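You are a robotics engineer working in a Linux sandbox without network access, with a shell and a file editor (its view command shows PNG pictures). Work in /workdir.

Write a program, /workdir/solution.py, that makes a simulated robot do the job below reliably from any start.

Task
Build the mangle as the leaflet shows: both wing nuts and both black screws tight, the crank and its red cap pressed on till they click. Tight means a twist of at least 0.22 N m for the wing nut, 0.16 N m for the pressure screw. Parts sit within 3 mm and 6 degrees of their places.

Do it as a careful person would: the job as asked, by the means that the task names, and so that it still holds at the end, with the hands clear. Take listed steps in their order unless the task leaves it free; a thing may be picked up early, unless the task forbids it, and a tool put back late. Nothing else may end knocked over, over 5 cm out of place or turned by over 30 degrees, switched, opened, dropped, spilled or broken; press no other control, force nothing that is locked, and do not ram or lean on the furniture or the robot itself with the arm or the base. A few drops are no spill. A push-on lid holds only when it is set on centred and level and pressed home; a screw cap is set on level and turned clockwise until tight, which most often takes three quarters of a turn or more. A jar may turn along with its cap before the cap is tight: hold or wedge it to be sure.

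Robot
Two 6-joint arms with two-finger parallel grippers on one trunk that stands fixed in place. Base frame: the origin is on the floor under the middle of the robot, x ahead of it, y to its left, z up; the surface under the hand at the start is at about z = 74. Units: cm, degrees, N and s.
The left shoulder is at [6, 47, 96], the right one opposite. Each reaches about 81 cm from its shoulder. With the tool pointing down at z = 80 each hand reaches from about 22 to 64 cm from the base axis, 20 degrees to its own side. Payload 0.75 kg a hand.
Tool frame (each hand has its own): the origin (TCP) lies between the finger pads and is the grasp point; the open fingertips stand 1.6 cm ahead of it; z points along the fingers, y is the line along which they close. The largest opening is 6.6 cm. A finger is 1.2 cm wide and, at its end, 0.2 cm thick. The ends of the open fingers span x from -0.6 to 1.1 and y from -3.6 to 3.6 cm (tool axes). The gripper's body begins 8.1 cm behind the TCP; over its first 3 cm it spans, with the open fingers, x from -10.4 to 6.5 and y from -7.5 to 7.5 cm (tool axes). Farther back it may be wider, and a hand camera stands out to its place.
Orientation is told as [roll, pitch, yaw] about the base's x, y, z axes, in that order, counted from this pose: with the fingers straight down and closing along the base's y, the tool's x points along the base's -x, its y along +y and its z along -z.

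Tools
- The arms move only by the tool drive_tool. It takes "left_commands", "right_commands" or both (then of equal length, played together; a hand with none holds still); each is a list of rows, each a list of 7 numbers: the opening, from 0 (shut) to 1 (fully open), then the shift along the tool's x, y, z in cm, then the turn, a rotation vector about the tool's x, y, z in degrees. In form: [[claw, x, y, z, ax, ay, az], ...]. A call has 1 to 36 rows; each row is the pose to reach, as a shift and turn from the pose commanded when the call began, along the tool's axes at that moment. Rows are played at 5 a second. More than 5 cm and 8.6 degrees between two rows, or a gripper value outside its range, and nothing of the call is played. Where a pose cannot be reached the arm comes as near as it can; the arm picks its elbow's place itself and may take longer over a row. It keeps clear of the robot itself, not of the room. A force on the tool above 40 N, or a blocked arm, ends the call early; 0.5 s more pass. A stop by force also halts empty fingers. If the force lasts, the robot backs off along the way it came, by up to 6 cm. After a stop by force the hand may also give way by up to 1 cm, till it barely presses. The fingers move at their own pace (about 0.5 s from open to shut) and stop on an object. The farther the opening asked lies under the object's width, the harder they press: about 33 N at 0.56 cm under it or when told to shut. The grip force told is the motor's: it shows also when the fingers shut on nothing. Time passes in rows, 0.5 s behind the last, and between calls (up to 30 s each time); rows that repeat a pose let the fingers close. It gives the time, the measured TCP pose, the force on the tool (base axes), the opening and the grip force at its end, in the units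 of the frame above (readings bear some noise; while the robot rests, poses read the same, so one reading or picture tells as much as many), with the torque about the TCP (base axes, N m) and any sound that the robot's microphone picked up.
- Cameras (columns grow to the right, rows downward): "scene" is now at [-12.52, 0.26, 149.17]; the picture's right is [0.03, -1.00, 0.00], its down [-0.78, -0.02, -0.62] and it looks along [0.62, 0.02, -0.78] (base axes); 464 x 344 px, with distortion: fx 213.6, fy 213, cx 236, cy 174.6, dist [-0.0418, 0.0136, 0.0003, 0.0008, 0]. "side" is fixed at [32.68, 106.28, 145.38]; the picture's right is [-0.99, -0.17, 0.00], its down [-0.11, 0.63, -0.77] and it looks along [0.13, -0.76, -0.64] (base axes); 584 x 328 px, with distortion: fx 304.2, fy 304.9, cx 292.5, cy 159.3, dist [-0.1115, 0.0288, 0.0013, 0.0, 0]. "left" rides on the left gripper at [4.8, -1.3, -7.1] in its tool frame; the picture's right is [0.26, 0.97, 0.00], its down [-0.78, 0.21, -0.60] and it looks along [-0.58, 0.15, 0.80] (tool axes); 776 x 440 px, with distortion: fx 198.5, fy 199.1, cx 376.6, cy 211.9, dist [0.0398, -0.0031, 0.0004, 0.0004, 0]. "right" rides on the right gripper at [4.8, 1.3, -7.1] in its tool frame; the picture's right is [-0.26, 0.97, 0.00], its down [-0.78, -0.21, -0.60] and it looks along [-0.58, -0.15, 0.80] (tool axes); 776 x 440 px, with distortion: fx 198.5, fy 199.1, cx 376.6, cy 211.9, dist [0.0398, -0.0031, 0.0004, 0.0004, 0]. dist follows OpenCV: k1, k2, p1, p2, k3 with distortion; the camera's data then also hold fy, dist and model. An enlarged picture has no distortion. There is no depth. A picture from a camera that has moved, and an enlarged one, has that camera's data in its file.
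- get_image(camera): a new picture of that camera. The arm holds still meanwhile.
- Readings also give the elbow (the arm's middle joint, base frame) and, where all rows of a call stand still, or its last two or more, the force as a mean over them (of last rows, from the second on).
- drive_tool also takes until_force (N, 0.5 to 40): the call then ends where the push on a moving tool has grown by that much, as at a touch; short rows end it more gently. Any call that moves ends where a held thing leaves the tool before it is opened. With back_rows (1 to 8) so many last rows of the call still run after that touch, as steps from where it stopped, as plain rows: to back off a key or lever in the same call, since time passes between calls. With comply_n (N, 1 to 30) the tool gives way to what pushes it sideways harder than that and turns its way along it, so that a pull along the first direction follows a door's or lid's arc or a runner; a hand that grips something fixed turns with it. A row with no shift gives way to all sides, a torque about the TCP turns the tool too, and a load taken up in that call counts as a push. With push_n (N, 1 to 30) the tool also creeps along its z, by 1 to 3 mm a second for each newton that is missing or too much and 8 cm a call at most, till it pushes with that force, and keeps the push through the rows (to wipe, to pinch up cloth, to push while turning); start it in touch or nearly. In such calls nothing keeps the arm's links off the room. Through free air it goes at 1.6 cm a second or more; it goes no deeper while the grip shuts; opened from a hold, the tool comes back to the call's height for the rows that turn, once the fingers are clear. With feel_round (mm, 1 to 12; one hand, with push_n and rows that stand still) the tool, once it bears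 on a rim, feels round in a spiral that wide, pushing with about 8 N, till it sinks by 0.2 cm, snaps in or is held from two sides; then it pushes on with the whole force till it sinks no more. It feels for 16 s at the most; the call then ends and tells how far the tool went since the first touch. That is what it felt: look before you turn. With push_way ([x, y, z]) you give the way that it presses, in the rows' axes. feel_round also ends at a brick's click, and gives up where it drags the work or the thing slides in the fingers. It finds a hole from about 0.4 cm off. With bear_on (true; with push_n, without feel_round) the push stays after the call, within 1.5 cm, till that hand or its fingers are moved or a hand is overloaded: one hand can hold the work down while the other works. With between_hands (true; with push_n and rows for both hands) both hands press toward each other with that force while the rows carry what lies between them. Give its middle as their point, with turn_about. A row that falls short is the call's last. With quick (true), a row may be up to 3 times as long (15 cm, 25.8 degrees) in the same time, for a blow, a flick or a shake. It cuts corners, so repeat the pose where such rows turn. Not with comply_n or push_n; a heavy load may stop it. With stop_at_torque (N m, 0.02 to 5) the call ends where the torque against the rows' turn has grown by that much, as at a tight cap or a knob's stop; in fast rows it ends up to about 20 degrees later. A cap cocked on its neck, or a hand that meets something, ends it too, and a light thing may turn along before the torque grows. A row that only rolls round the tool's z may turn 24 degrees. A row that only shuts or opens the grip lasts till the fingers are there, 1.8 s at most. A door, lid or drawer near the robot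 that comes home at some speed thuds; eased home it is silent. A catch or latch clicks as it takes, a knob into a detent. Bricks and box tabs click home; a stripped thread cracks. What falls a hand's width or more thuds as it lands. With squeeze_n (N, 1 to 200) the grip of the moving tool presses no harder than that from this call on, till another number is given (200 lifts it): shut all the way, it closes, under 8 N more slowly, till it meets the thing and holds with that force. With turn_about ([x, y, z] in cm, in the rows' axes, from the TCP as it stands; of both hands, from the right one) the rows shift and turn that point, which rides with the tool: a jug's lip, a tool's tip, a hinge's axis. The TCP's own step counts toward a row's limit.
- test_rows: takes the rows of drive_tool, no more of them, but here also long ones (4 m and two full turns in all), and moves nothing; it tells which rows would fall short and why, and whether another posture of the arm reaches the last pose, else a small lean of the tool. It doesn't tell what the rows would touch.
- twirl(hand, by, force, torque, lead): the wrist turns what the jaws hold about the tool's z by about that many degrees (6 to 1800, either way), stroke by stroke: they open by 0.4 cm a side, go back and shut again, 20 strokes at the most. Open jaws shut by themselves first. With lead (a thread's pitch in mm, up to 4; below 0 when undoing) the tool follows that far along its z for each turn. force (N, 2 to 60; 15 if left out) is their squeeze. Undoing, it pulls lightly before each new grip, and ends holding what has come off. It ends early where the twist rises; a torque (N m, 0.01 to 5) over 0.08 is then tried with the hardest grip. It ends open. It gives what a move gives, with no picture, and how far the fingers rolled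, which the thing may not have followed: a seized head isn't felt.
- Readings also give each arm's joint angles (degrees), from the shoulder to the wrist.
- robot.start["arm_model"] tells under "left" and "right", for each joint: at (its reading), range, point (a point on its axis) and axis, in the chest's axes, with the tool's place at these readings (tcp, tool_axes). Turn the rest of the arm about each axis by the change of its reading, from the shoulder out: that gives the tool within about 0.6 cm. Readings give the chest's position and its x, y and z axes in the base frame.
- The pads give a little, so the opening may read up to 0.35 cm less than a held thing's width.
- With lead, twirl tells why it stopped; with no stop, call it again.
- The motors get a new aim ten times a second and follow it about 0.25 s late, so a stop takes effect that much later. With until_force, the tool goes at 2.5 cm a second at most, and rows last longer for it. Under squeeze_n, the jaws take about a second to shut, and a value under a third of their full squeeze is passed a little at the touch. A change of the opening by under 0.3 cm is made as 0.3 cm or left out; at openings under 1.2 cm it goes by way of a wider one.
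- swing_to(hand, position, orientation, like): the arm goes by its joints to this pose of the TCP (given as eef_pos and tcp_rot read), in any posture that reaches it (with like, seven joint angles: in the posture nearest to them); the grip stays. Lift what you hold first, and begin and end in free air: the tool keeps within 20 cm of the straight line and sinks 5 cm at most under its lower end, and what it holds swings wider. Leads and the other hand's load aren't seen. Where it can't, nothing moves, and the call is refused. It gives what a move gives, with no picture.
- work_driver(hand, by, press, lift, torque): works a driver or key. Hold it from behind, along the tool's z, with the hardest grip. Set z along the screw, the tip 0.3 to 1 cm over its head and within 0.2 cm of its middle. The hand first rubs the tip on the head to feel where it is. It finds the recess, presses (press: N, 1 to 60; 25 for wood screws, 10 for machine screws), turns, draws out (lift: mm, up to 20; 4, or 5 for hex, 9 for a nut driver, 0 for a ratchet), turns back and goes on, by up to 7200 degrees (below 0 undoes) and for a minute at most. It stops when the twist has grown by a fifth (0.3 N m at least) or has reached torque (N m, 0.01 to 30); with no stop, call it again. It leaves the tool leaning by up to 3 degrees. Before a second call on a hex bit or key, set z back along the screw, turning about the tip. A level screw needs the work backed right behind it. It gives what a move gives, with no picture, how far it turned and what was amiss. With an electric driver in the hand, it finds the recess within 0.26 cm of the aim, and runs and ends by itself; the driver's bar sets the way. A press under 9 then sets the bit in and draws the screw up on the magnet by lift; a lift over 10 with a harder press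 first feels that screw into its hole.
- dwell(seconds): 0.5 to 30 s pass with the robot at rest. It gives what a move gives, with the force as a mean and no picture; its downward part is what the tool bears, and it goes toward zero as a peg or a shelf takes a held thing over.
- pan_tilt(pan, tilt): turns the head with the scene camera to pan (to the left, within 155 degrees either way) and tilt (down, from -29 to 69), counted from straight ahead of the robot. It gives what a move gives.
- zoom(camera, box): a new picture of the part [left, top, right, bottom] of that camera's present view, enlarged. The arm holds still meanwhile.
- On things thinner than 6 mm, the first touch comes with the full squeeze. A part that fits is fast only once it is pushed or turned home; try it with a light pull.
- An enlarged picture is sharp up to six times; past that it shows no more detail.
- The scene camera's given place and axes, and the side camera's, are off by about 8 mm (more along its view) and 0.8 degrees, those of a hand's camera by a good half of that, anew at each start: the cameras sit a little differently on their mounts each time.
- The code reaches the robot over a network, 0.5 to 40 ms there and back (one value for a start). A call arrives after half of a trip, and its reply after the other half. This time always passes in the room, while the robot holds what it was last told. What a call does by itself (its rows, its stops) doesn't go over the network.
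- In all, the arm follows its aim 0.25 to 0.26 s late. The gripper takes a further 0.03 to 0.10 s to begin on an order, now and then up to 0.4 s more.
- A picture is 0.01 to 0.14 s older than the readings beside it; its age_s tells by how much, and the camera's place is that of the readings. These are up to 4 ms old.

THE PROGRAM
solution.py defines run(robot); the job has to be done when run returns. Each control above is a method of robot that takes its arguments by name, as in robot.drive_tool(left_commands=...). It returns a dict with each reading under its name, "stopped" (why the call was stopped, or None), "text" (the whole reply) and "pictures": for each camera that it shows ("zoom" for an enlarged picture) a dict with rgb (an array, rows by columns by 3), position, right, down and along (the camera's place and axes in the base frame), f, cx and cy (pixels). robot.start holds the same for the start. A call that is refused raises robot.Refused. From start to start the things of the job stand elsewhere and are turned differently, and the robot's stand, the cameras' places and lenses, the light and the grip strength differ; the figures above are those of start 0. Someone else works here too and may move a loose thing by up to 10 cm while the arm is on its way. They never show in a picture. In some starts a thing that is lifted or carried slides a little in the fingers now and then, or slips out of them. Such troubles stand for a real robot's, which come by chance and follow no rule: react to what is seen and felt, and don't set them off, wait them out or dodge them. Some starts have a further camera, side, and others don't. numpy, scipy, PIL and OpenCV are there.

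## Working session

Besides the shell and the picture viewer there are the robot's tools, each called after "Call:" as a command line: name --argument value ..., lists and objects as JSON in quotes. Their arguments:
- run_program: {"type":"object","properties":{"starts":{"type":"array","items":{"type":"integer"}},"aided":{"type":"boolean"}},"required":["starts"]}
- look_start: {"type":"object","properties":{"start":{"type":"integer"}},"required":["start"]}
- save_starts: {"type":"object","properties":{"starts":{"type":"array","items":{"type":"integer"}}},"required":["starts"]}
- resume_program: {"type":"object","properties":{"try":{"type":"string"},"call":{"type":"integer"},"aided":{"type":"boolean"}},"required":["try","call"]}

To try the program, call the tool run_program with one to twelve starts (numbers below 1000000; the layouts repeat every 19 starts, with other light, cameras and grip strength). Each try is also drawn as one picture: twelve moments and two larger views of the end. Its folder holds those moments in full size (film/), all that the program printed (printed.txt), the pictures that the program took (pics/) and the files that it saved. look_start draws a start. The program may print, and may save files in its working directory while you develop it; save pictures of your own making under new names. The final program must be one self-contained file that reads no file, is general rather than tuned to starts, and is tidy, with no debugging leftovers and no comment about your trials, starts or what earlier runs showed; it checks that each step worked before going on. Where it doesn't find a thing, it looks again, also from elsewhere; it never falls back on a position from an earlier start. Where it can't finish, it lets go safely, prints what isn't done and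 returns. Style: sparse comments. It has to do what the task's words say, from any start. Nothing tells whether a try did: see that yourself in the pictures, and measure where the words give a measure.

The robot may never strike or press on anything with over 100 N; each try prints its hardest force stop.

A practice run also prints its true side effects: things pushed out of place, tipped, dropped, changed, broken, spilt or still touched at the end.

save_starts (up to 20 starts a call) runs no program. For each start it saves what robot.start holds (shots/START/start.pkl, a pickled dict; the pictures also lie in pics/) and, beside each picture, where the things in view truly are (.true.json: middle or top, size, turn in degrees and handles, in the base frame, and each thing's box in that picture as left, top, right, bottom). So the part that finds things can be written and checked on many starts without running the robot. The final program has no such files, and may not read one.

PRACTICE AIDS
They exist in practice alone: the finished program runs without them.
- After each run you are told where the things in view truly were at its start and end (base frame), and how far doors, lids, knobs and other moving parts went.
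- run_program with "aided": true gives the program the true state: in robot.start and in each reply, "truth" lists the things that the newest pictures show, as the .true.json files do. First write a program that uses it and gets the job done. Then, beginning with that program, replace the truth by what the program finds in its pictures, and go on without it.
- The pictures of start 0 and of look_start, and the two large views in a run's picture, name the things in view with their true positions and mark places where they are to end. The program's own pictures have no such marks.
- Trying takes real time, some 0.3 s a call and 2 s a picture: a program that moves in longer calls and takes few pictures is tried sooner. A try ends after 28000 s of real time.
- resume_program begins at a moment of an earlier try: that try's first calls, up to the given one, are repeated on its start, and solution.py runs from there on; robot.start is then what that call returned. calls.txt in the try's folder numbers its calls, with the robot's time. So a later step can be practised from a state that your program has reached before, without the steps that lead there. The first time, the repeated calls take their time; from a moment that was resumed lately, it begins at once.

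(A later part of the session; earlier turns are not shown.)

```bash
cd /workdir/dev; python an.py 062_start7 062_start9; cat walk.py
```

```text
===== 062_start7
29 shift top bar by left holds0.7[-0.21 0.53 0.13]<9> =prepare@46
46 shift pan by right
64 pan 15 S0.62/0.31 =put_pan@92
92 walk [56.22 10.84 -84.64] reach -14.0 goal [36. 13.84 -95. ] 2.0 w-10.9 {[113] stopped=stopped in row 6 (left hand): the held thing left the } locate failed 0.16 n 743 <21><21> |recover frame near [42.68 9.57 74. ] |search frame 0.46 [50.24 12.67 74. ] [0. 0. 1.] |search frame 0.48 [50.34 12.58 74. ] [0. 0. 1.] <22>
122 walk [50.34 12.58 -76.05] reach -9.3 goal [36. 13.58 -95. ] 1.8 w-6.6 w-7.4 w-8.2 w-8.6 w-8.7 w-8.6 w-8.2 w-8.1 w-7.5 w-4.4
270 walk [41.13 11.15 -82.64] reach -3.7 goal [35. 13.15 -90. ] 1.7 w-1.3 w1.7 =walk_frame@297
297 brass 24 h3.8 S0.70/0.10
331 shift brass by right
347 brass h4.4 S0.70/0.07
376 drive roller 15 S0.76/0.28
403 blue roller 15 locate 0.37 n 236[0. 0. 0.]<73> S0.83/0.35
430 shift red by left 45
446 red h0.4 S0.66/0.20
474 shift red by left 45
489 red h0.4 S0.64/0.21 =put_red@515
515 shift spring by right
531 spring holds0.61[-0.22 0.19 4.22]<103> S0.61/0.15
558 shift spring by right
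573 spring miss[0.23 -0.09 0.37] S0.55/0.23
600 shift button by right
615 button miss[-0.34 0. -0.34] holds0.64[-0.06 -0.09 3.49]<119> S0.66/0.16
640 shift button by right
655 button holds0.63[-0.1 -0.16 2.96]<128> rub-0.53 S0.66/0.20 =put_buttons@684
684 top bar S0.74/0.13 =put_bar@716
716 shift wing nut by right holds0.52[-0.21 -0.03 0.11]<141>
730 wing nut holds0.57[-0.23 0.08 -0.19]<144> turns 6.15 
814 shift wing nut by right 12
829 wing nut holds0.29[-0.12 -0.17 1.95]<151> holds0.32[-0.25 0.14 0.09]<153> turns 6.08 =put_nuts@913
913 carry by right 12 locate 0.39 n 647[0.01 0.01 -0.03]<157> S0.51/0.15
941 carry by left holds0.48[0.06 -0.12 -2.67]<164> S0.45/0.20 turns 4.01 
1007 carry by right 12 spot[0.43, 0.48]<170> S0.51/0.11 turns 4.01 =put_screws@1072
1072 board h0.2 rub-0.28 rub-0.35 holds0.73[-0. 0.06 -3.44]<183> rub-0.43 rub-0.71 S0.63/0.13
1118 board h0.2 holds0.57[-0.01 0.33 0.07]<190> rub-0.61 S0.60/0.30 =put_boards@1148
1148 crank 20 shaft0.34[-0.05 6.47] p6 p9 {[1180] heard=snap} p12
1184 cap 30 holds0.75[0.16 -0.19 -2.99]<203> shaft0.56[0.16 6.49] rub-0.41 p6 {[1208] heard=snap} p9 =put_cap@1212 B-1:-0.12 B1:-0.04
===== 062_start9
30 shift top bar by left =prepare@44
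44 shift pan by right 35
61 shift pan by left 35 holds0.64[0.28 -0.12 -0.81]<13>
79 pan 15 locate 0.62 n 933[0.3 -0.05 -0.09]<14> S0.57/0.38 =put_pan@106
106 walk [57.68 31.56 -82.75] reach -12.2 goal [47. 29.56 -100. ] 3.5 w-18.7 w-18.5 w-11.3 w2.5 w2.9 =walk_frame@175
175 brass h5.2 S0.48/0.18
204 brass h4.4 S0.65/0.09
235 drive roller 19 S0.64/0.21
261 blue roller 15 locate 0.34 n 435[0.21 0.11 -0. ]<52> S0.90/0.37
288 red h0.4 S0.58/0.23
315 red h0.4 holds0.67[0.09 0.36 -0.95]<67> S0.57/0.40 =put_red@346
346 spring 12 S0.61/0.20
373 shift spring by left 35 spot[0.00, 0.00]<79> |recover spring near [51.86 -1.79 74. ] |search spring 0.65 [52.03 -1.84 74. ] [-0. -0. 1.] |search spring 0.62 [52.11 -1.83 74. ] [0. -0. 1.] <80>
379 shift spring by right 24
394 spring holds0.64[-0.08 0.21 -3.68]<87> S0.45/0.15
421 button S0.68/0.27
444 button 12 holds0.73[0.04 0.05 -4.48]<101> rub-0.18 rub-0.45 S0.69/0.39 =put_buttons@470
470 top bar holds0.67[0.07 0.23 -0.82]<107> rub-0.46 S0.71/0.16 =put_bar@502
502 shift wing nut by left 24
515 wing nut turns 6.15 
610 shift wing nut by left 12
627 wing nut turns 6.11 =put_nuts@705
705 carry by left 12 spot[0.43, 0.49]<125> S0.54/0.07 turns 4.00 
779 carry by left 24 S0.57/0.12 turns 4.07 =put_screws@856
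856 board h0.2 S0.58/0.08
886 board h0.2 rub0.06 rub-0.28 S0.71/0.11 =put_boards@917
917 crank 20 shaft0.43[-0.12 6.53] rub-0.99 p6 p9 p12 {[947] heard=snap} p15
951 shift cap by left 24
969 cap 20 holds0.68[0.06 0.07 -4.72]<167> shaft0.60[-0.16 6.43] p6 {[993] heard=snap} p9 =put_cap@997 B-1:-0.35 cage B-1:0.18 B1:0.19
from hands import *

# ---------------------------------------------------------------- bringing the frame within reach

BRACKET_LOAD = 13.0
FOOT = np.array([(x, k * 7.7) for x in np.linspace(-12.2, 12.2, 15) for k in (1, -1)]
                + [(k * 12.2, y) for y in np.linspace(-6, 6, 8) for k in (1, -1)])
HORNS = np.array([(-WALL_X, -7.0), (WALL_X, -7.0)])
LEFT_WRISTS = np.array([(k * WALL_X, 0, 45.9) for k in (1, -1)] + [(k * WALL_X, k * STUD_Y, 43.6) for k in (1, -1)]
                       + [(0, 12.0, 30.4)])
RIGHT_WRISTS = np.array([(33.0, 0, 13.4), (39.0, 0, 13.4)])
DRIVE_Z = 6.4


def state_of(T):
    return np.array([T[0, 3], T[1, 3], yaw_of(T)])


def stand(state):
    return flat(state[0], state[1], TABLE, state[2])


def placed(states, points):
    """Points of the frame in the base frame, for many states (x, y, yaw) of it."""
    a = np.radians(states[..., 2:])
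    x, y = points[..., 0], points[..., 1]
    return np.stack([states[..., :1] + np.cos(a) * x - np.sin(a) * y, states[..., 1:2] + np.sin(a) * x + np.cos(a) * y], -1)


def towed(states, horns, swings, slides, steps=6):
    """The states that the frame passes while a lifted bracket is swung round the far corner and drawn away from it."""
    s = np.arange(1, steps + 1)[:, None] / steps
    pivots = placed(states, -horns[:, None])
    turned = np.concatenate([pivots + 0 * s, states[:, None, 2:] + swings[:, None, None] * s], 2)
    middles = horns[:, None] * (1 + slides[:, None, None] * s / np.linalg.norm(HORNS[0]))
    return np.concatenate([placed(turned, middles[:, :, None])[:, :, 0], turned[..., 2:]], 2)


def reserve(arm, states, wrists):
    """How much reach an arm has left at the worst of some places for its wrist."""
    across = np.linalg.norm(placed(states, wrists) - arm.chain.base[:2], axis=-1)
    return arm.chain.upper + arm.chain.fore - np.hypot(across, TABLE + wrists[:, 2] - arm.chain.base[2]).max(-1)


def shaft_grasp(x, lean=20):
    """The tool's pose, in the frame's axes, with its pads round the drive shaft."""
    return upright(x, 0, DRIVE_Z, 180, 90 - lean) @ shift(-PAD_X, 0, -1.0)


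class Walker(Hands):
    def reach_left(self, states):
        return np.minimum(reserve(self.left, states, LEFT_WRISTS), reserve(self.right, states, RIGHT_WRISTS))

    def elbow_room(self, skip=()):
        """A function that gives the frame's clearance in each of its states."""
        cloud = self.world.cloud(self.world.parts_of(self.world.frame) + list(skip))
        low, high = self.free_map(cloud[cloud[:, 2] < TABLE + 1.7]), self.free_map(cloud)
        return lambda states: np.minimum(low(placed(states, FOOT)).min(-1), high(placed(states, FOOT * (0.92, 0.83))).min(-1))

    def small_things(self):
        return [t for t in self.world.things if t.mark and t.name in HOLDS and t.kind.size < 6]

    def corridor(self, goal):
        """Points on the stretch of table that the frame sweeps on its way."""
        here = state_of(self.world.frame.T)
        inner = np.mgrid[-12.2:12.3:1.22, -7.7:7.8:1.1].reshape(2, -1).T
        points = placed(here + np.linspace(0, 1, 8)[:, None] * (goal - here), inner).reshape(-1, 2)
        return np.c_[points, np.full(len(points), TABLE)]

    def hindrances(self, state, margin=0.0):
        """The small things to be moved before the frame goes here; None if the job could not be done here."""
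        frame, F = self.world.frame, stand(state)
        qs = [self.right.solve(F @ shaft_grasp(x)) for x in (13, 19)]
        if any(q is None or abs(q[4]) < 15 for q in qs):
            return None
        kept, swept = frame.mark, cKDTree(self.corridor(state)[:, :2])
        frame.lay(shift(0, margin, 0) @ F)
        rollers = all(self.options(self.left, t, grasps(t.name), first=True)
                      for t in self.world.things if t.mark and 'roller' in t.name)
        frame.lay(F)
        near = [(swept.query(apply(t.T, t.kind.cloud)[:, :2])[0].min(), t) for t in self.small_things() if rollers]
        found = [t for d, t in near if d < 1.0 or d < 9 and not self.can_shift(t)]
        frame.mark = kept
        return found if rollers and all(self.can_shift(t) for t in found) else None

    def choose_stand(self, inertia=1.0):
        """The state to bring the frame to, which may be its present one, and the things to move first."""
        here, small = state_of(self.world.frame.T), self.small_things()
        states = np.mgrid[28:60:1.0, here[1] - 16:here[1] + 17:1.0, -135:-64:5].reshape(3, -1).T
        states = np.vstack([here, states[self.reach_left(states) > 0.8]])
        reach, room = self.reach_left(states), self.elbow_room(small)(states)
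        walls = placed(states, np.array([(WALL_X, y) for y in (-4, 0, 4)]))
        crowd = sum(np.linalg.norm(walls - t.T[:2, 3], axis=2).min(1) < 8.5 for t in small)
        effort = np.linalg.norm((states - here) * (0.6, 1, 0.2), axis=1)
        lever = np.abs(((placed(states, EY[None])[:, 0] - states[:, :2]) * (states[:, :2] - self.right.chain.base[:2])).sum(1))
        value = (1.2 * np.minimum(reach, 3) + 0.8 * np.minimum(room, 2.5) - 0.1 * effort - 0.25 * crowd
                 - inertia * (effort > 0) - 0.3 * np.maximum(lever - 32, 0))
        value[(room < np.where(effort > 0, 1.0, 0.2)) | (reach < 0.7)] = -np.inf
        for _ in range(80):
            state = states[value.argmax()]
            if np.isinf(value.max()):
                break
            found = self.hindrances(state, 0.0 if (state == here).all() else 1.0)
            if found is not None:
                return state, found
            value[np.abs((states - state) * (1, 1, 0.2)).sum(1) < 1.5 * (value.argmax() > 0) + 1e-6] = -np.inf
        raise Trouble('no place for the frame within reach')

    def horn_reach(self, states, horns):
        """How much reach the left arm has left for taking a bracket, at the best lean that keeps it off the deck."""
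        leans = np.radians([25, 38, 50, 62])
        spots = placed(states[:, :, None], (horns[:, None] - np.outer(np.sin(leans), (0, 20)))[:, None, :, None])[..., 0, :]
        across = np.linalg.norm(spots - self.left.chain.base[:2], axis=-1)
        spare = self.left.chain.upper + self.left.chain.fore - np.hypot(across, 24 * np.cos(leans) - 14)
        return np.where(spots[..., 0] > DECK[0, 0] + 1.5, spare, -9).min(1).max(-1)

    def plan_tows(self, goal, slack):
        """First pulls of the best ways to a goal: the bracket to take and the frame's poses on the way.
        The arm is too weak across its reach to slide the frame there."""
        here, base = state_of(self.world.frame.T), self.left.chain.base[:2]
        clearance = self.elbow_room()
        need = min(clearance(here), clearance(goal), 1.3) - 0.1
        moves = np.array([(k, j * swing, slide) for k in (0, 1) for swing in (1.5, 4, 7, 10, 14, 19, 25, 32) for j in (1, -1)
                          for slide in (-3, -1.5, 0, 1.5, 3, 5, 8)])
        states, firsts, spent, ends = here[None], np.array([-1]), np.zeros(1), {}
        for depth in range(8):
            i, j = (a.ravel() for a in np.mgrid[:len(states), :len(moves)])
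            horns = HORNS[moves[j, 0].astype(int)]
            paths = towed(states[i], horns, *moves[j, 1:].T)
            off = np.linalg.norm((paths[:, -1] - goal) * (1, 1, 0.25), axis=1)
            way, at = placed(paths[:, 2], horns[:, None])[:, 0] - paths[:, 2, :2], paths[:, 2, :2] - base
            lever = np.abs(way[:, 0] * at[:, 1] - way[:, 1] * at[:, 0]) / np.linalg.norm(HORNS[0])
            cost = spent[i] + 0.7 + 0.01 * np.abs(moves[j, 1]) + np.abs(moves[j, 2]) * (0.05 + 50 * (lever > 33))
            k = np.argsort(off + cost)[:6000]
            room = clearance(paths[k]).min(1)
            reach = self.horn_reach(np.stack([states[i[k]], paths[k, -1]], 1), horns[k])
            keep = (room >= need) & (reach > slack) & (cost[k] < 50)
            k, room = k[keep], room[keep]
            if not len(k):
                break
            cost[k] += 0.5 * np.maximum(2.5 - room, 0)
            first = np.where(firsts[i] < 0, j, firsts[i])
            for n in k[:600]:
                ends[first[n]] = min(ends.get(first[n], 1e9), 2 * off[n] + cost[n])
            k = k[np.sort(np.unique(np.round(paths[k, -1] * (0.8, 0.8, 0.3)), axis=0, return_index=True)[1])][:160]
            states, firsts, spent = paths[k, -1], first[k], cost[k]
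        for j in sorted(ends, key=ends.get):
            horn = HORNS[int(moves[j, 0])]
            yield horn, [stand(s) for s in towed(here[None], horn[None], *moves[j, 1:, None])[0]]

    def horn_grasp(self, horn, path):
        frame, arm = self.world.frame, self.left
        cloud = self.world.cloud(self.world.parts_of(frame))
        own = apply(frame.T, frame.kind.cloud)
        best = (-1e9, None)
        for yaw, lean in [(90, lean) for lean in (25, 35, 45, 55, 65)] + [(-90, -lean) for lean in (35, 45, 55, 65)]:
            G = upright(*horn, 6.4, yaw, lean) @ shift(-PAD_X, 0, -0.4)
            values = [self.rate(arm, frame.T @ G, np.vstack([cloud, own]), 3.6)]
            values += [self.rate(arm, F @ G, cloud, 3.6) for F in (path[len(path) // 2], path[-1])]
            lead = pose(1.5 * unit(((path[-1] - frame.T) @ G)[:3, 3]) + EZ) @ path[-1] @ G
            values.append(None if arm.room(lead, DECK, 0)[0] < 0.5 or arm.spare(lead) < 0.5 else 99)
            if None not in values and min(values) + abs(lean) / 20 > best[0]:
                best = (min(values) + abs(lean) / 20, G)
        return best[1]

    def tow(self, G, path):
        """Draws the frame over the table by one of its brackets, taking some of its weight."""
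        frame, arm = self.world.frame, self.left
        self.use(arm)
        planned = frame.T
        arm.travel(backed(frame.T @ G, 6), 3.6)
        self.locate(arm)
        if gap(planned, frame.T)[0] > 1.5:
            return
        path = [frame.T @ inv(planned) @ F for F in path]
        arm.line(frame.T @ G)
        arm.settle(frame.T @ G, 0.15, tries=2)
        arm.grip(0, 60)
        self.log(f'tow {"LR"[int(G[0, 3] > 0)]} {angle(G[:3, 2], -EZ):.0f} to {state_of(path[-1])}')  #DBG
        path = list(takewhile(lambda F: arm.reaches(raised(F @ G, 1.2)), path))
        if 0.9 < arm.opening < 1.8 and path:
            start, end = arm.T, raised(path[-1] @ G, 0.4)
            with suppress(Bump, Barred, Lost):
                for arm.burden in (0.5 * BRACKET_LOAD, BRACKET_LOAD, 1.25 * BRACKET_LOAD):
                    arm.line(raised(start, 0.4), learn=False)
                    self.log(f'lifted {arm.burden} {(arm.T - start)[:3, 3]} {gap(arm.T, start)[1]:.1f} f {arm.force}')  #DBG
                    if (arm.T - start)[2, 3] > 0.3:
                        break
                arm.trace([raised(F @ G, 0.4) for F in path], False)
                for _ in range(3):
                    short = (end - arm.T)[:3, 3]
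                    self.log(f'towed {short} f {arm.force} {arm.opening}')  #DBG
                    if np.linalg.norm(short) < 0.6 or np.linalg.norm(arm.force[:2]) > 22:
                        break
                    arm.send([pose(short * s * min(1.1, 2.0 / np.linalg.norm(short))) @ arm.command for s in (0.5, 1)])
            arm.burden = 0.0
            arm.line(raised(arm.T, (start - arm.T)[2, 3]), 0.3, False)
            self.log(f'relaxed {(end - arm.T)[:3, 3]} f {arm.force} {arm.opening}')  #DBG
            reached = min([frame.T] + path, key=lambda F: gap(F @ G, arm.T)[0])
            frame.lay(pose((arm.T - reached @ G)[:3, 3] * (1, 1, 0)) @ reached)
        arm.grip(3.6)
        arm.line(backed(arm.T, 6))
        guess = frame.T  #DBG
        horn = shift(*G[:3, 3])
        self.locate(arm, [frame.T @ horn @ turn(0, 0, a) @ inv(horn) for a in (-12, -8, -4, 4, 8, 12)])
        self.log(f'frame {state_of(frame.T)} off the guess {untwist(inv(guess) @ frame.T)[[0, 1, 5]]}')  #DBG

    def park(self, thing, goal):
        """Moves a thing to the left, out of the way of the frame and of the hands that will work on it."""
        around = apply(stand(goal), np.mgrid[-19:26:1.0, -17:14:1.0, :1].reshape(3, -1).T)
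        avoid = np.vstack([self.corridor(goal), around])
        self.shift_thing(thing, lambda: self.free_places(thing, avoid, 0.06),
                         lambda place: self.options(self.left, thing, grasps(thing.name), place, True))

    def walk_frame(self):
        """Walks the frame, bracket by bracket, to where the hands can work on all of it."""
        frame, slack = self.world.frame, 1.2
        for count in range(20):
            here = state_of(frame.T)
            goal, hindrances = self.choose_stand(1.0 + 0.15 * count)
            self.log(f'walk {here} reach {self.reach_left(here):.1f} goal {goal} {self.reach_left(goal):.1f}')  #DBG
            for thing in hindrances:
                self.park(thing, goal)
            if (goal == here).all():
                return
            tows = ((n, self.horn_grasp(horn, path), path) for n, (horn, path) in enumerate(self.plan_tows(goal, slack)))
            n, G, path = next((tow for tow in tows if tow[1] is not None), (0, None, None))
            slack = min(slack + 0.5, 3.0) if n else slack
            if G is None:
                break
            try:
                self.tow(G, path)
            except (Bump, Barred):
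                self.back_off()
            except Lost:
                self.regain(frame)
        raise Trouble('the frame could not be brought within reach')
```

```bash
cd /workdir/dev; cat wk; ./wk 062_start8 | cut -c1-170 | head -70
```

```text
#!/bin/bash
./lg $1 | sed '/saved walk_frame/q' | grep -a "walk\|tow\|lifted\|frame \|stopped\|note\|recover\|shift\|Trouble" | sed 's/^\[[0-9]* [0-9]*s\] //; s/\(\.[0-9]\)[0-9]/\1/g; s/ goal.*//; s/frame .* off the guess/off/' | awk '/^walk/{printf "\n"} {printf "%s | ",substr($0,1,70)}' ; echo
shift top bar by left to [42. 81.] -165 lean 0 | shift pan by right to [31. 20.] 90 lean 24 | stack frame [52.4, 24.7, 83.8] -101.0 | drip pan 0.0 -0.1 2.6 t0 | 
walk [52.9 24.5 -101.5] reach -3.7 | tow R 35 to [51.5 26.2 -111.5] | lifted 6.5 [-0.0 0.0 0.0] 0.4 f [7.9 -7.7 -5.9] | lifted 13.0 [-0.0 0.0 0.0] 0.4 f [6.2 -3.8 -11.2] 
walk [51.3 25.9 -112.1] reach -2.0 | tow R 25 to [51.1 26.2 -113.7 ] | lifted 6.5 [-0. 0. 0.0] 0.4 f [0.8 -1.7 -10.4] | lifted 13.0 [-0.0 0. 0.0] 0.3 f [2.6 -1. -18.4] | 
walk [51.0 26.2 -114.5] reach -1.6 | tow R 25 to [52.9 23.8 -100.5] | lifted 6.5 [-0.0 -0. 0.0] 0.2 f [2.2 -2.4 -17. ] | lifted 13.0 [-0.0 -0. 0.0] 0.4 f [3.2 -2.1 -16.8]
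walk [52.0 24.2 -102.1] reach -3.1 | tow R 45 to [50.9 25.4 -109.2] | lifted 6.5 [-0.0 0.0 0.0] 0.6 f [5.4 -6.3 -10.5] | lifted 13.0 [-0.0 -0. 0.0] 0.6 f [2.5 -3.4 -17.6]
walk [50.6 25.4 -110.2] reach -1.6 | tow R 35 to [52.2 23.6 -100.2 ] | lifted 6.5 [-0.0 0.0 0.0] 0.6 f [2.7 -5.7 -15.3] | lifted 13.0 [-0.0 0. 0.0] 0.7 f [6.9 -4.7 -14.4]
walk [52. 23.9 -101.1] reach -3.1 | tow R 35 to [50.6 25.5 -111.2] | lifted 6.5 [-0.0 0.0 0.0] 0.5 f [3.8 -4.4 -16.1] | lifted 13.0 [-0.0 0.0 0.0] 0.5 f [3.8 -2.2 -18.4] 
walk [50.3 25.2 -112.8] reach -1.4 | tow R 35 to [50.2 25.5 -114.3 ] | lifted 6.5 [-0.0 0. 0.0] 0.4 f [6. -6.7 -11.6] | lifted 13.0 [-0.0 0. 0.0] 0.2 f [1.8 -3.6 -16.2] |
walk [50.0 25.5 -114.6] reach -1.0 | tow R 25 to [50.5 24.8 -110.6] | lifted 6.5 [-0.0 0.0 0.0] 0.2 f [0.7 -2.8 -13.4] | lifted 13.0 [-0.0 -0.0 0.0] 0.1 f [2.2 -0.1 -20.8
walk [50.3 25.0 -111.5] reach -1.4 | tow R 25 to [49.5 26.3 -118.6 ] | lifted 6.5 [-0.0 0.0 0.0] 0.3 f [0.4 -2.8 -13.8] | lifted 13.0 [-0.0 0.0 0.0] 0.4 f [2.5 -2.8 -11.9
walk [49.2 26.4 -119.7] reach 0.1 | tow L 35 to [51.7 26.6 -129.3] | lifted 6.5 [-0.0 -0.0 0.0] 0.6 f [3.2 -0.3 -14.3] | lifted 13.0 [-0.0 0. 0.0] 0.7 f [6.2 -1.9 -14.9] 
walk [51.1 26.7 -128.4] reach -1.2 | tow L 35 to [52.7 26.4 -135.3] | lifted 6.5 [-0.0 -0.0 0.0] 0.3 f [4. -1.1 -11.8] | lifted 13.0 [-0.0 -0.0 0.0] 0.4 f [6.8 -1.8 -13. 
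walk [52.5 26.5 -135.0] reach -2.2 | tow R 25 to [47.3 29.8 -149.1] | lifted 6.5 [-0.0 0. 0.0] 0.3 f [1.7 -3. -14.1] | lifted 13.0 [-0.0 0.0 0.0] 0.3 f [3.1 -4. -18.3] | 
walk [49.1 29.4 -148.2] reach -1.0 | tow R 35 to [47.8 29.7 -149.6] | lifted 6.5 [-0.0 -0. 0.0] 0.5 f [6.2 -4.6 -14. ] | lifted 13.0 [-0.0 -0. 0.0] 0.5 f [6.8 -4. -19.4] 
walk [48.2 29.9 -150.1] reach -2.0 | tow R 35 to [48.2 29.5 -148.5] | lifted 6.5 [-0.0 0. 0.0] 0.7 f [8.6 -5.1 -17.2] | lifted 13.0 [-0.0 0.0 0.0] 0.7 f [6.9 -0.9 -21.5] 
walk [48.2 29.8 -149.3] reach -1.6 | tow R 35 to [48.2 29.4 -147.8] | lifted 6.5 [-0.0 0. 0.0] 0.7 f [5.6 -3.7 -17.8] | lifted 13.0 [-0.0 0.0 0.0] 0.4 f [5.5 -1. -19.1] |
walk [48.2 29.5 -149.1] reach -1.2 | tow R 35 to [49.7 28.7 -144.9] | lifted 6.5 [-0.0 -0.0 0.0] 0.4 f [3. -0.9 -10.6] | lifted 13.0 [-0.0 0.0 -0.0] 0.5 f [5.8 -3.2 -18.6
walk [49.9 29.0 -145.7] reach 0.2 | tow R 35 to [48.5 28. -141.5] | lifted 6.5 [0.1 -0.2 -0.5] 3.5 f [-8.6 13.7 20.1] | lifted 13.0 [0.1 -0.2 -0.5] 3.9 f [-11.2 14.1 18.9
walk [49.9 29. -145.6] reach 0.2 | 
walk [49.9 29. -145.6] reach 0.2 | recover frame near [49.9 29. 74. ] | search frame 0.0 [49.9 29. 74. ] [-0. 0. 1.] | search frame 0.3 [48.3 28.3 74. ] [-0. -0. 1.] | se
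walk [48.3 28.3 -142.1] reach 2.5 | tow R 35 to [48.4 28.0 -140.4] | lifted 6.5 [-0.0 0.0 0.0] 0.6 f [9.9 -3.7 -17.4] | lifted 13.0 [-0.0 0.0 0.0] 0.5 f [4.7 -2.2 -17.1] 
```

```bash
cd /workdir/dev; for s in 8 10; do grep -a "\] walk\|\] tow \|note\|stopped" ../runs/062_start$s/log.txt | sed 's/^\[[0-9]* [0-9]*s\] //; s/\(\.[0-9]\)[0-9]/\1/g; s/  */ /g' | awk '/^walk/{printf "\n"} {printf "%s | ",substr($0,1,80)}'; echo; done; cat t43.py t44.py off.py
```

```text
walk [ 52.9 24.5 -101.5] reach -3.7 goal [ 44. 26.5 -100. ] 5.3 | tow R 35 to [ 51.5 26.2 -111.5] | 
walk [ 51.3 25.9 -112.1] reach -2.0 goal [ 46. 25.9 -135. ] 3.2 | tow R 25 to [ 51.1 26.2 -113.7 ] | 
walk [ 51.0 26.2 -114.5] reach -1.6 goal [ 46. 26.2 -100. ] 3.3 | tow R 25 to [ 52.9 23.8 -100.5] | 
walk [ 52.0 24.2 -102.1] reach -3.1 goal [ 45. 26.2 -100. ] 4.2 | tow R 45 to [ 50.9 25.4 -109.2] | 
walk [ 50.6 25.4 -110.2] reach -1.6 goal [ 45. 26.4 -100. ] 4.3 | tow R 35 to [ 52.2 23.6 -100.2 ] | 
walk [ 52. 23.9 -101.1] reach -3.1 goal [ 45. 25.9 -100. ] 4.1 | tow R 35 to [ 50.6 25.5 -111.2] | 
walk [ 50.3 25.2 -112.8] reach -1.4 goal [ 45. 26.2 -100. ] 4.2 | tow R 35 to [ 50.2 25.5 -114.3 ] | 
walk [ 50.0 25.5 -114.6] reach -1.0 goal [ 44. 26.5 -100. ] 5.3 | tow R 25 to [ 50.5 24.8 -110.6] | 
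walk [ 50.3 25.0 -111.5] reach -1.4 goal [ 46. 26.0 -135. ] 3.3 | tow R 25 to [ 49.5 26.3 -118.6 ] | 
walk [ 49.2 26.4 -119.7] reach 0.1 goal [ 46. 26.4 -135. ] 3.4 | tow L 35 to [ 51.7 26.6 -129.3] | 
walk [ 51.1 26.7 -128.4] reach -1.2 goal [ 45. 25.7 -135. ] 3.9 | tow L 35 to [ 52.7 26.4 -135.3] | 
walk [ 52.5 26.5 -135.0] reach -2.2 goal [ 46. 26.5 -135. ] 3.5 | tow R 25 to [ 47.3 29.8 -149.1] | 
walk [ 49.1 29.4 -148.2] reach -1.0 goal [ 46. 26.4 -135. ] 3.5 | tow R 35 to [ 47.8 29.7 -149.6] | 
walk [ 48.2 29.9 -150.1] reach -2.0 goal [ 46. 25.9 -135. ] 3.2 | tow R 35 to [ 48.2 29.5 -148.5] | 
walk [ 48.2 29.8 -149.3] reach -1.6 goal [ 46. 25.8 -135. ] 3.1 | tow R 35 to [ 48.2 29.4 -147.8] | 
walk [ 48.2 29.5 -149.1] reach -1.2 goal [ 45. 25.5 -135. ] 3.9 | tow R 35 to [ 49.7 28.7 -144.9] | 
walk [ 49.9 29.0 -145.7] reach 0.2 goal [ 46. 26.0 -135. ] 3.2 | tow R 35 to [ 48.5 28. -141.5] |  [321] drive_tool stopped=stopped in row 4 (left hand): the force on the tool pa | 
walk [ 49.9 29. -145.6] reach 0.2 goal [ 46. 26. -135.] 3.2 | 
walk [ 49.9 29. -145.6] reach 0.2 goal [ 46. 26. -135.] 3.2 | 
walk [ 48.3 28.3 -142.1] reach 2.5 goal [ 44. 25.3 -135. ] 4.5 | tow R 35 to [ 48.4 28.0 -140.4] | 

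walk [ 52.9 18.0 -81.9] reach -7.5 goal [ 44. 22.0 -100. ] 3.2 | tow R 35 to [ 49.5 20.4 -100.9] | 
walk [ 49.3 19.8 -103.0] reach -2.6 goal [ 44. 21.8 -100. ] 3.1 | tow R 35 to [ 48.7 20.4 -107.1] | 
walk [ 48.8 20.2 -106.4] reach -2.1 goal [ 43. 21.2 -105. ] 3.5 | tow R 35 to [ 48.6 20.4 -107.9] | 
walk [ 48.7 20.3 -107.1] reach -2.0 goal [ 43. 21.3 -105. ] 3.5 | tow R 35 to [ 48.5 20.5 -108.7] | 
walk [ 48.5 20.4 -107.9] reach -1.9 goal [ 43. 21.4 -110. ] 3.3 | tow R 35 to [ 48.3 20.6 -109.4] | 
walk [ 48.4 20.5 -108.9] reach -1.7 goal [ 43. 21.5 -105. ] 3.6 | tow R 35 to [ 49.4 19.3 -101.9] | 
walk [ 49.1 19.6 -102.9] reach -2.5 goal [ 44. 21.6 -100. ] 3.0 | tow R 35 to [ 48.5 20.2 -106.9] | 
walk [ 48.6 20.0 -106.2] reach -2.0 goal [ 44. 22.0 -100. ] 3.3 | tow R 35 to [ 47.7 21.2 -113.2] | 
walk [ 47.7 20.9 -112.8 ] reach -1.1 goal [ 43. 21.9 -105. ] 3.8 | tow R 35 to [ 48.2 20.1 -108.8] | 
walk [ 48.0 20.3 -109.8 ] reach -1.5 goal [ 43. 21.3 -110. ] 3.3 | tow R 35 to [ 48.2 20.1 -108.2] | 
walk [ 48.1 20.2 -109.3] reach -1.6 goal [ 43. 21.2 -110. ] 3.2 | tow R 35 to [ 47.6 21.0 -113.2] | 
walk [ 47.4 21.0 -114.1 ] reach -0.8 goal [ 43. 21.0 -110. ] 3.1 | tow R 35 to [ 48.3 19.7 -107.0] | 
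walk [ 48.0 20.0 -108.1 ] reach -1.6 goal [ 43. 21.0 -110. ] 3.1 | tow R 35 to [ 47.8 20.3 -109.6] | 
walk [ 47.9 20.1 -108.7] reach -1.5 goal [ 43. 21.1 -105. ] 3.4 | tow R 35 to [ 47.7 20.3 -110.3] | 
walk [ 47.5 20.4 -111.1] reach -1.1 goal [ 43. 20.4 -105. ] 3.1 | tow R 35 to [ 48.5 19.2 -104.1] | 
walk [ 48.2 19.5 -105.1] reach -1.9 goal [ 43. 21.5 -105. ] 3.6 | tow R 35 to [ 48.0 19.7 -106.5] | 
walk [ 48.2 19.5 -105.5] reach -1.8 goal [ 43. 21.5 -105. ] 3.6 | tow R 35 to [ 48. 19.8 -106.6] | 
walk [ 48.0 19.4 -105.8] reach -1.8 goal [ 43. 21.4 -105. ] 3.6 | tow R 35 to [ 47.9 19.3 -105.0] | 
walk [ 48. 19.6 -106.0] reach -1.7 goal [ 44. 21.6 -100. ] 3.0 | tow R 35 to [ 47.8 19.8 -107.4] | 
walk [ 47.9 19.7 -106.5] reach -1.6 goal [ 44. 21.7 -100. ] 3.1 | tow R 35 to [ 47.0 20.9 -113.5] | 
from off import *
import sys,time
rng=np.random.default_rng(1)
def tow(self,G,path):
    f=self.world.frame; horn=G[:2,3]
    print('      tow','LR'[int(horn[0]>0)],round(angle(G[:3,2],-EZ)),f'{yaw_of(inv(f.T)@path[-1]):.0f}',round(self.elbow_room()(state_of(path[-1])),1))
    f.lay(stand(state_of(path[-1])+rng.normal(0,[0.3,0.3,1.5])))
def park(self,t,goal): print('      park',t.name); t.lay(flat(30,90,74,0))
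Job.tow=tow; Job.park=park
for run in sys.argv[1:]:
    J=state(run,'put_pan'); print(run); t=time.time()
    try: J.walk_frame()
    except Trouble as e: print(e)
    print(time.time()-t)
from off import *
import sys
from PIL import Image, ImageDraw
def top(J,states=(),name='/workdir/pics/a.png',extra=()):
    S=7; im=Image.new('RGB',(130*S,80*S),'white'); d=ImageDraw.Draw(im)
    P=lambda p:((95-p[1])*S,(80-p[0])*S)
    c=J.world.cloud(J.world.parts_of(J.world.frame))
    for p in c:
        x,y=P(p); h=p[2]-TABLE; d.ellipse([x-1,y-1,x+1,y+1],fill=(0,0,255) if h<1.7 else (255,0,0))
    g=np.mgrid[10:80:1.0,-35:95:1.0].reshape(2,-1).T
    for p in g[np.abs(J.world.inland(g))<0.5]:
        x,y=P(p); d.point([x,y],fill='black')
    for i,s in enumerate(states):
        q=placed(np.array(s),np.array([(-12.2,-7.7),(12.2,-7.7),(12.2,7.7),(-12.2,7.7),(-12.2,-7.7)]))
        d.line([P(p) for p in q],fill=['black','green','orange','purple'][min(i,3)])
    for a in (J.left,J.right):
        x,y=P(a.chain.base); d.ellipse([x-5,y-5,x+5,y+5],fill='black')
    im.save(name)
    return im
if __name__=='__main__':
    ims=[]
    for run in sys.argv[1:]:
        J=state(run,'put_pan'); goal,h=J.choose_stand()
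        ims.append(top(J,[state_of(J.world.frame.T),goal]))
    im=Image.new('RGB',(ims[0].width,sum(i.height for i in ims)))
    for n,i in enumerate(ims): im.paste(i,(0,n*i.height))
    im.save('/workdir/pics/a.png')
# offline helpers: load a saved state with a robot that does nothing
from job import *
import harness,glob
Job.log=lambda self,text,*a,**k: print(text)
def state(run,step):
    J=harness.load(glob.glob(f'/workdir/runs/{run}*')[0]+f'/state_{step}.pkl')
    for a in (J.left,J.right): a.__dict__.setdefault('clicks',0); a.__dict__.setdefault('burden',0)
    J.__dict__.setdefault('unrest',0.0); J.__dict__.setdefault('dice',np.random.default_rng(0))
    return J
```

```bash
cd /workdir/dev; python t44.py 062_start8 062_start10 062_start9 062_start7
```

```text
(no output)
```

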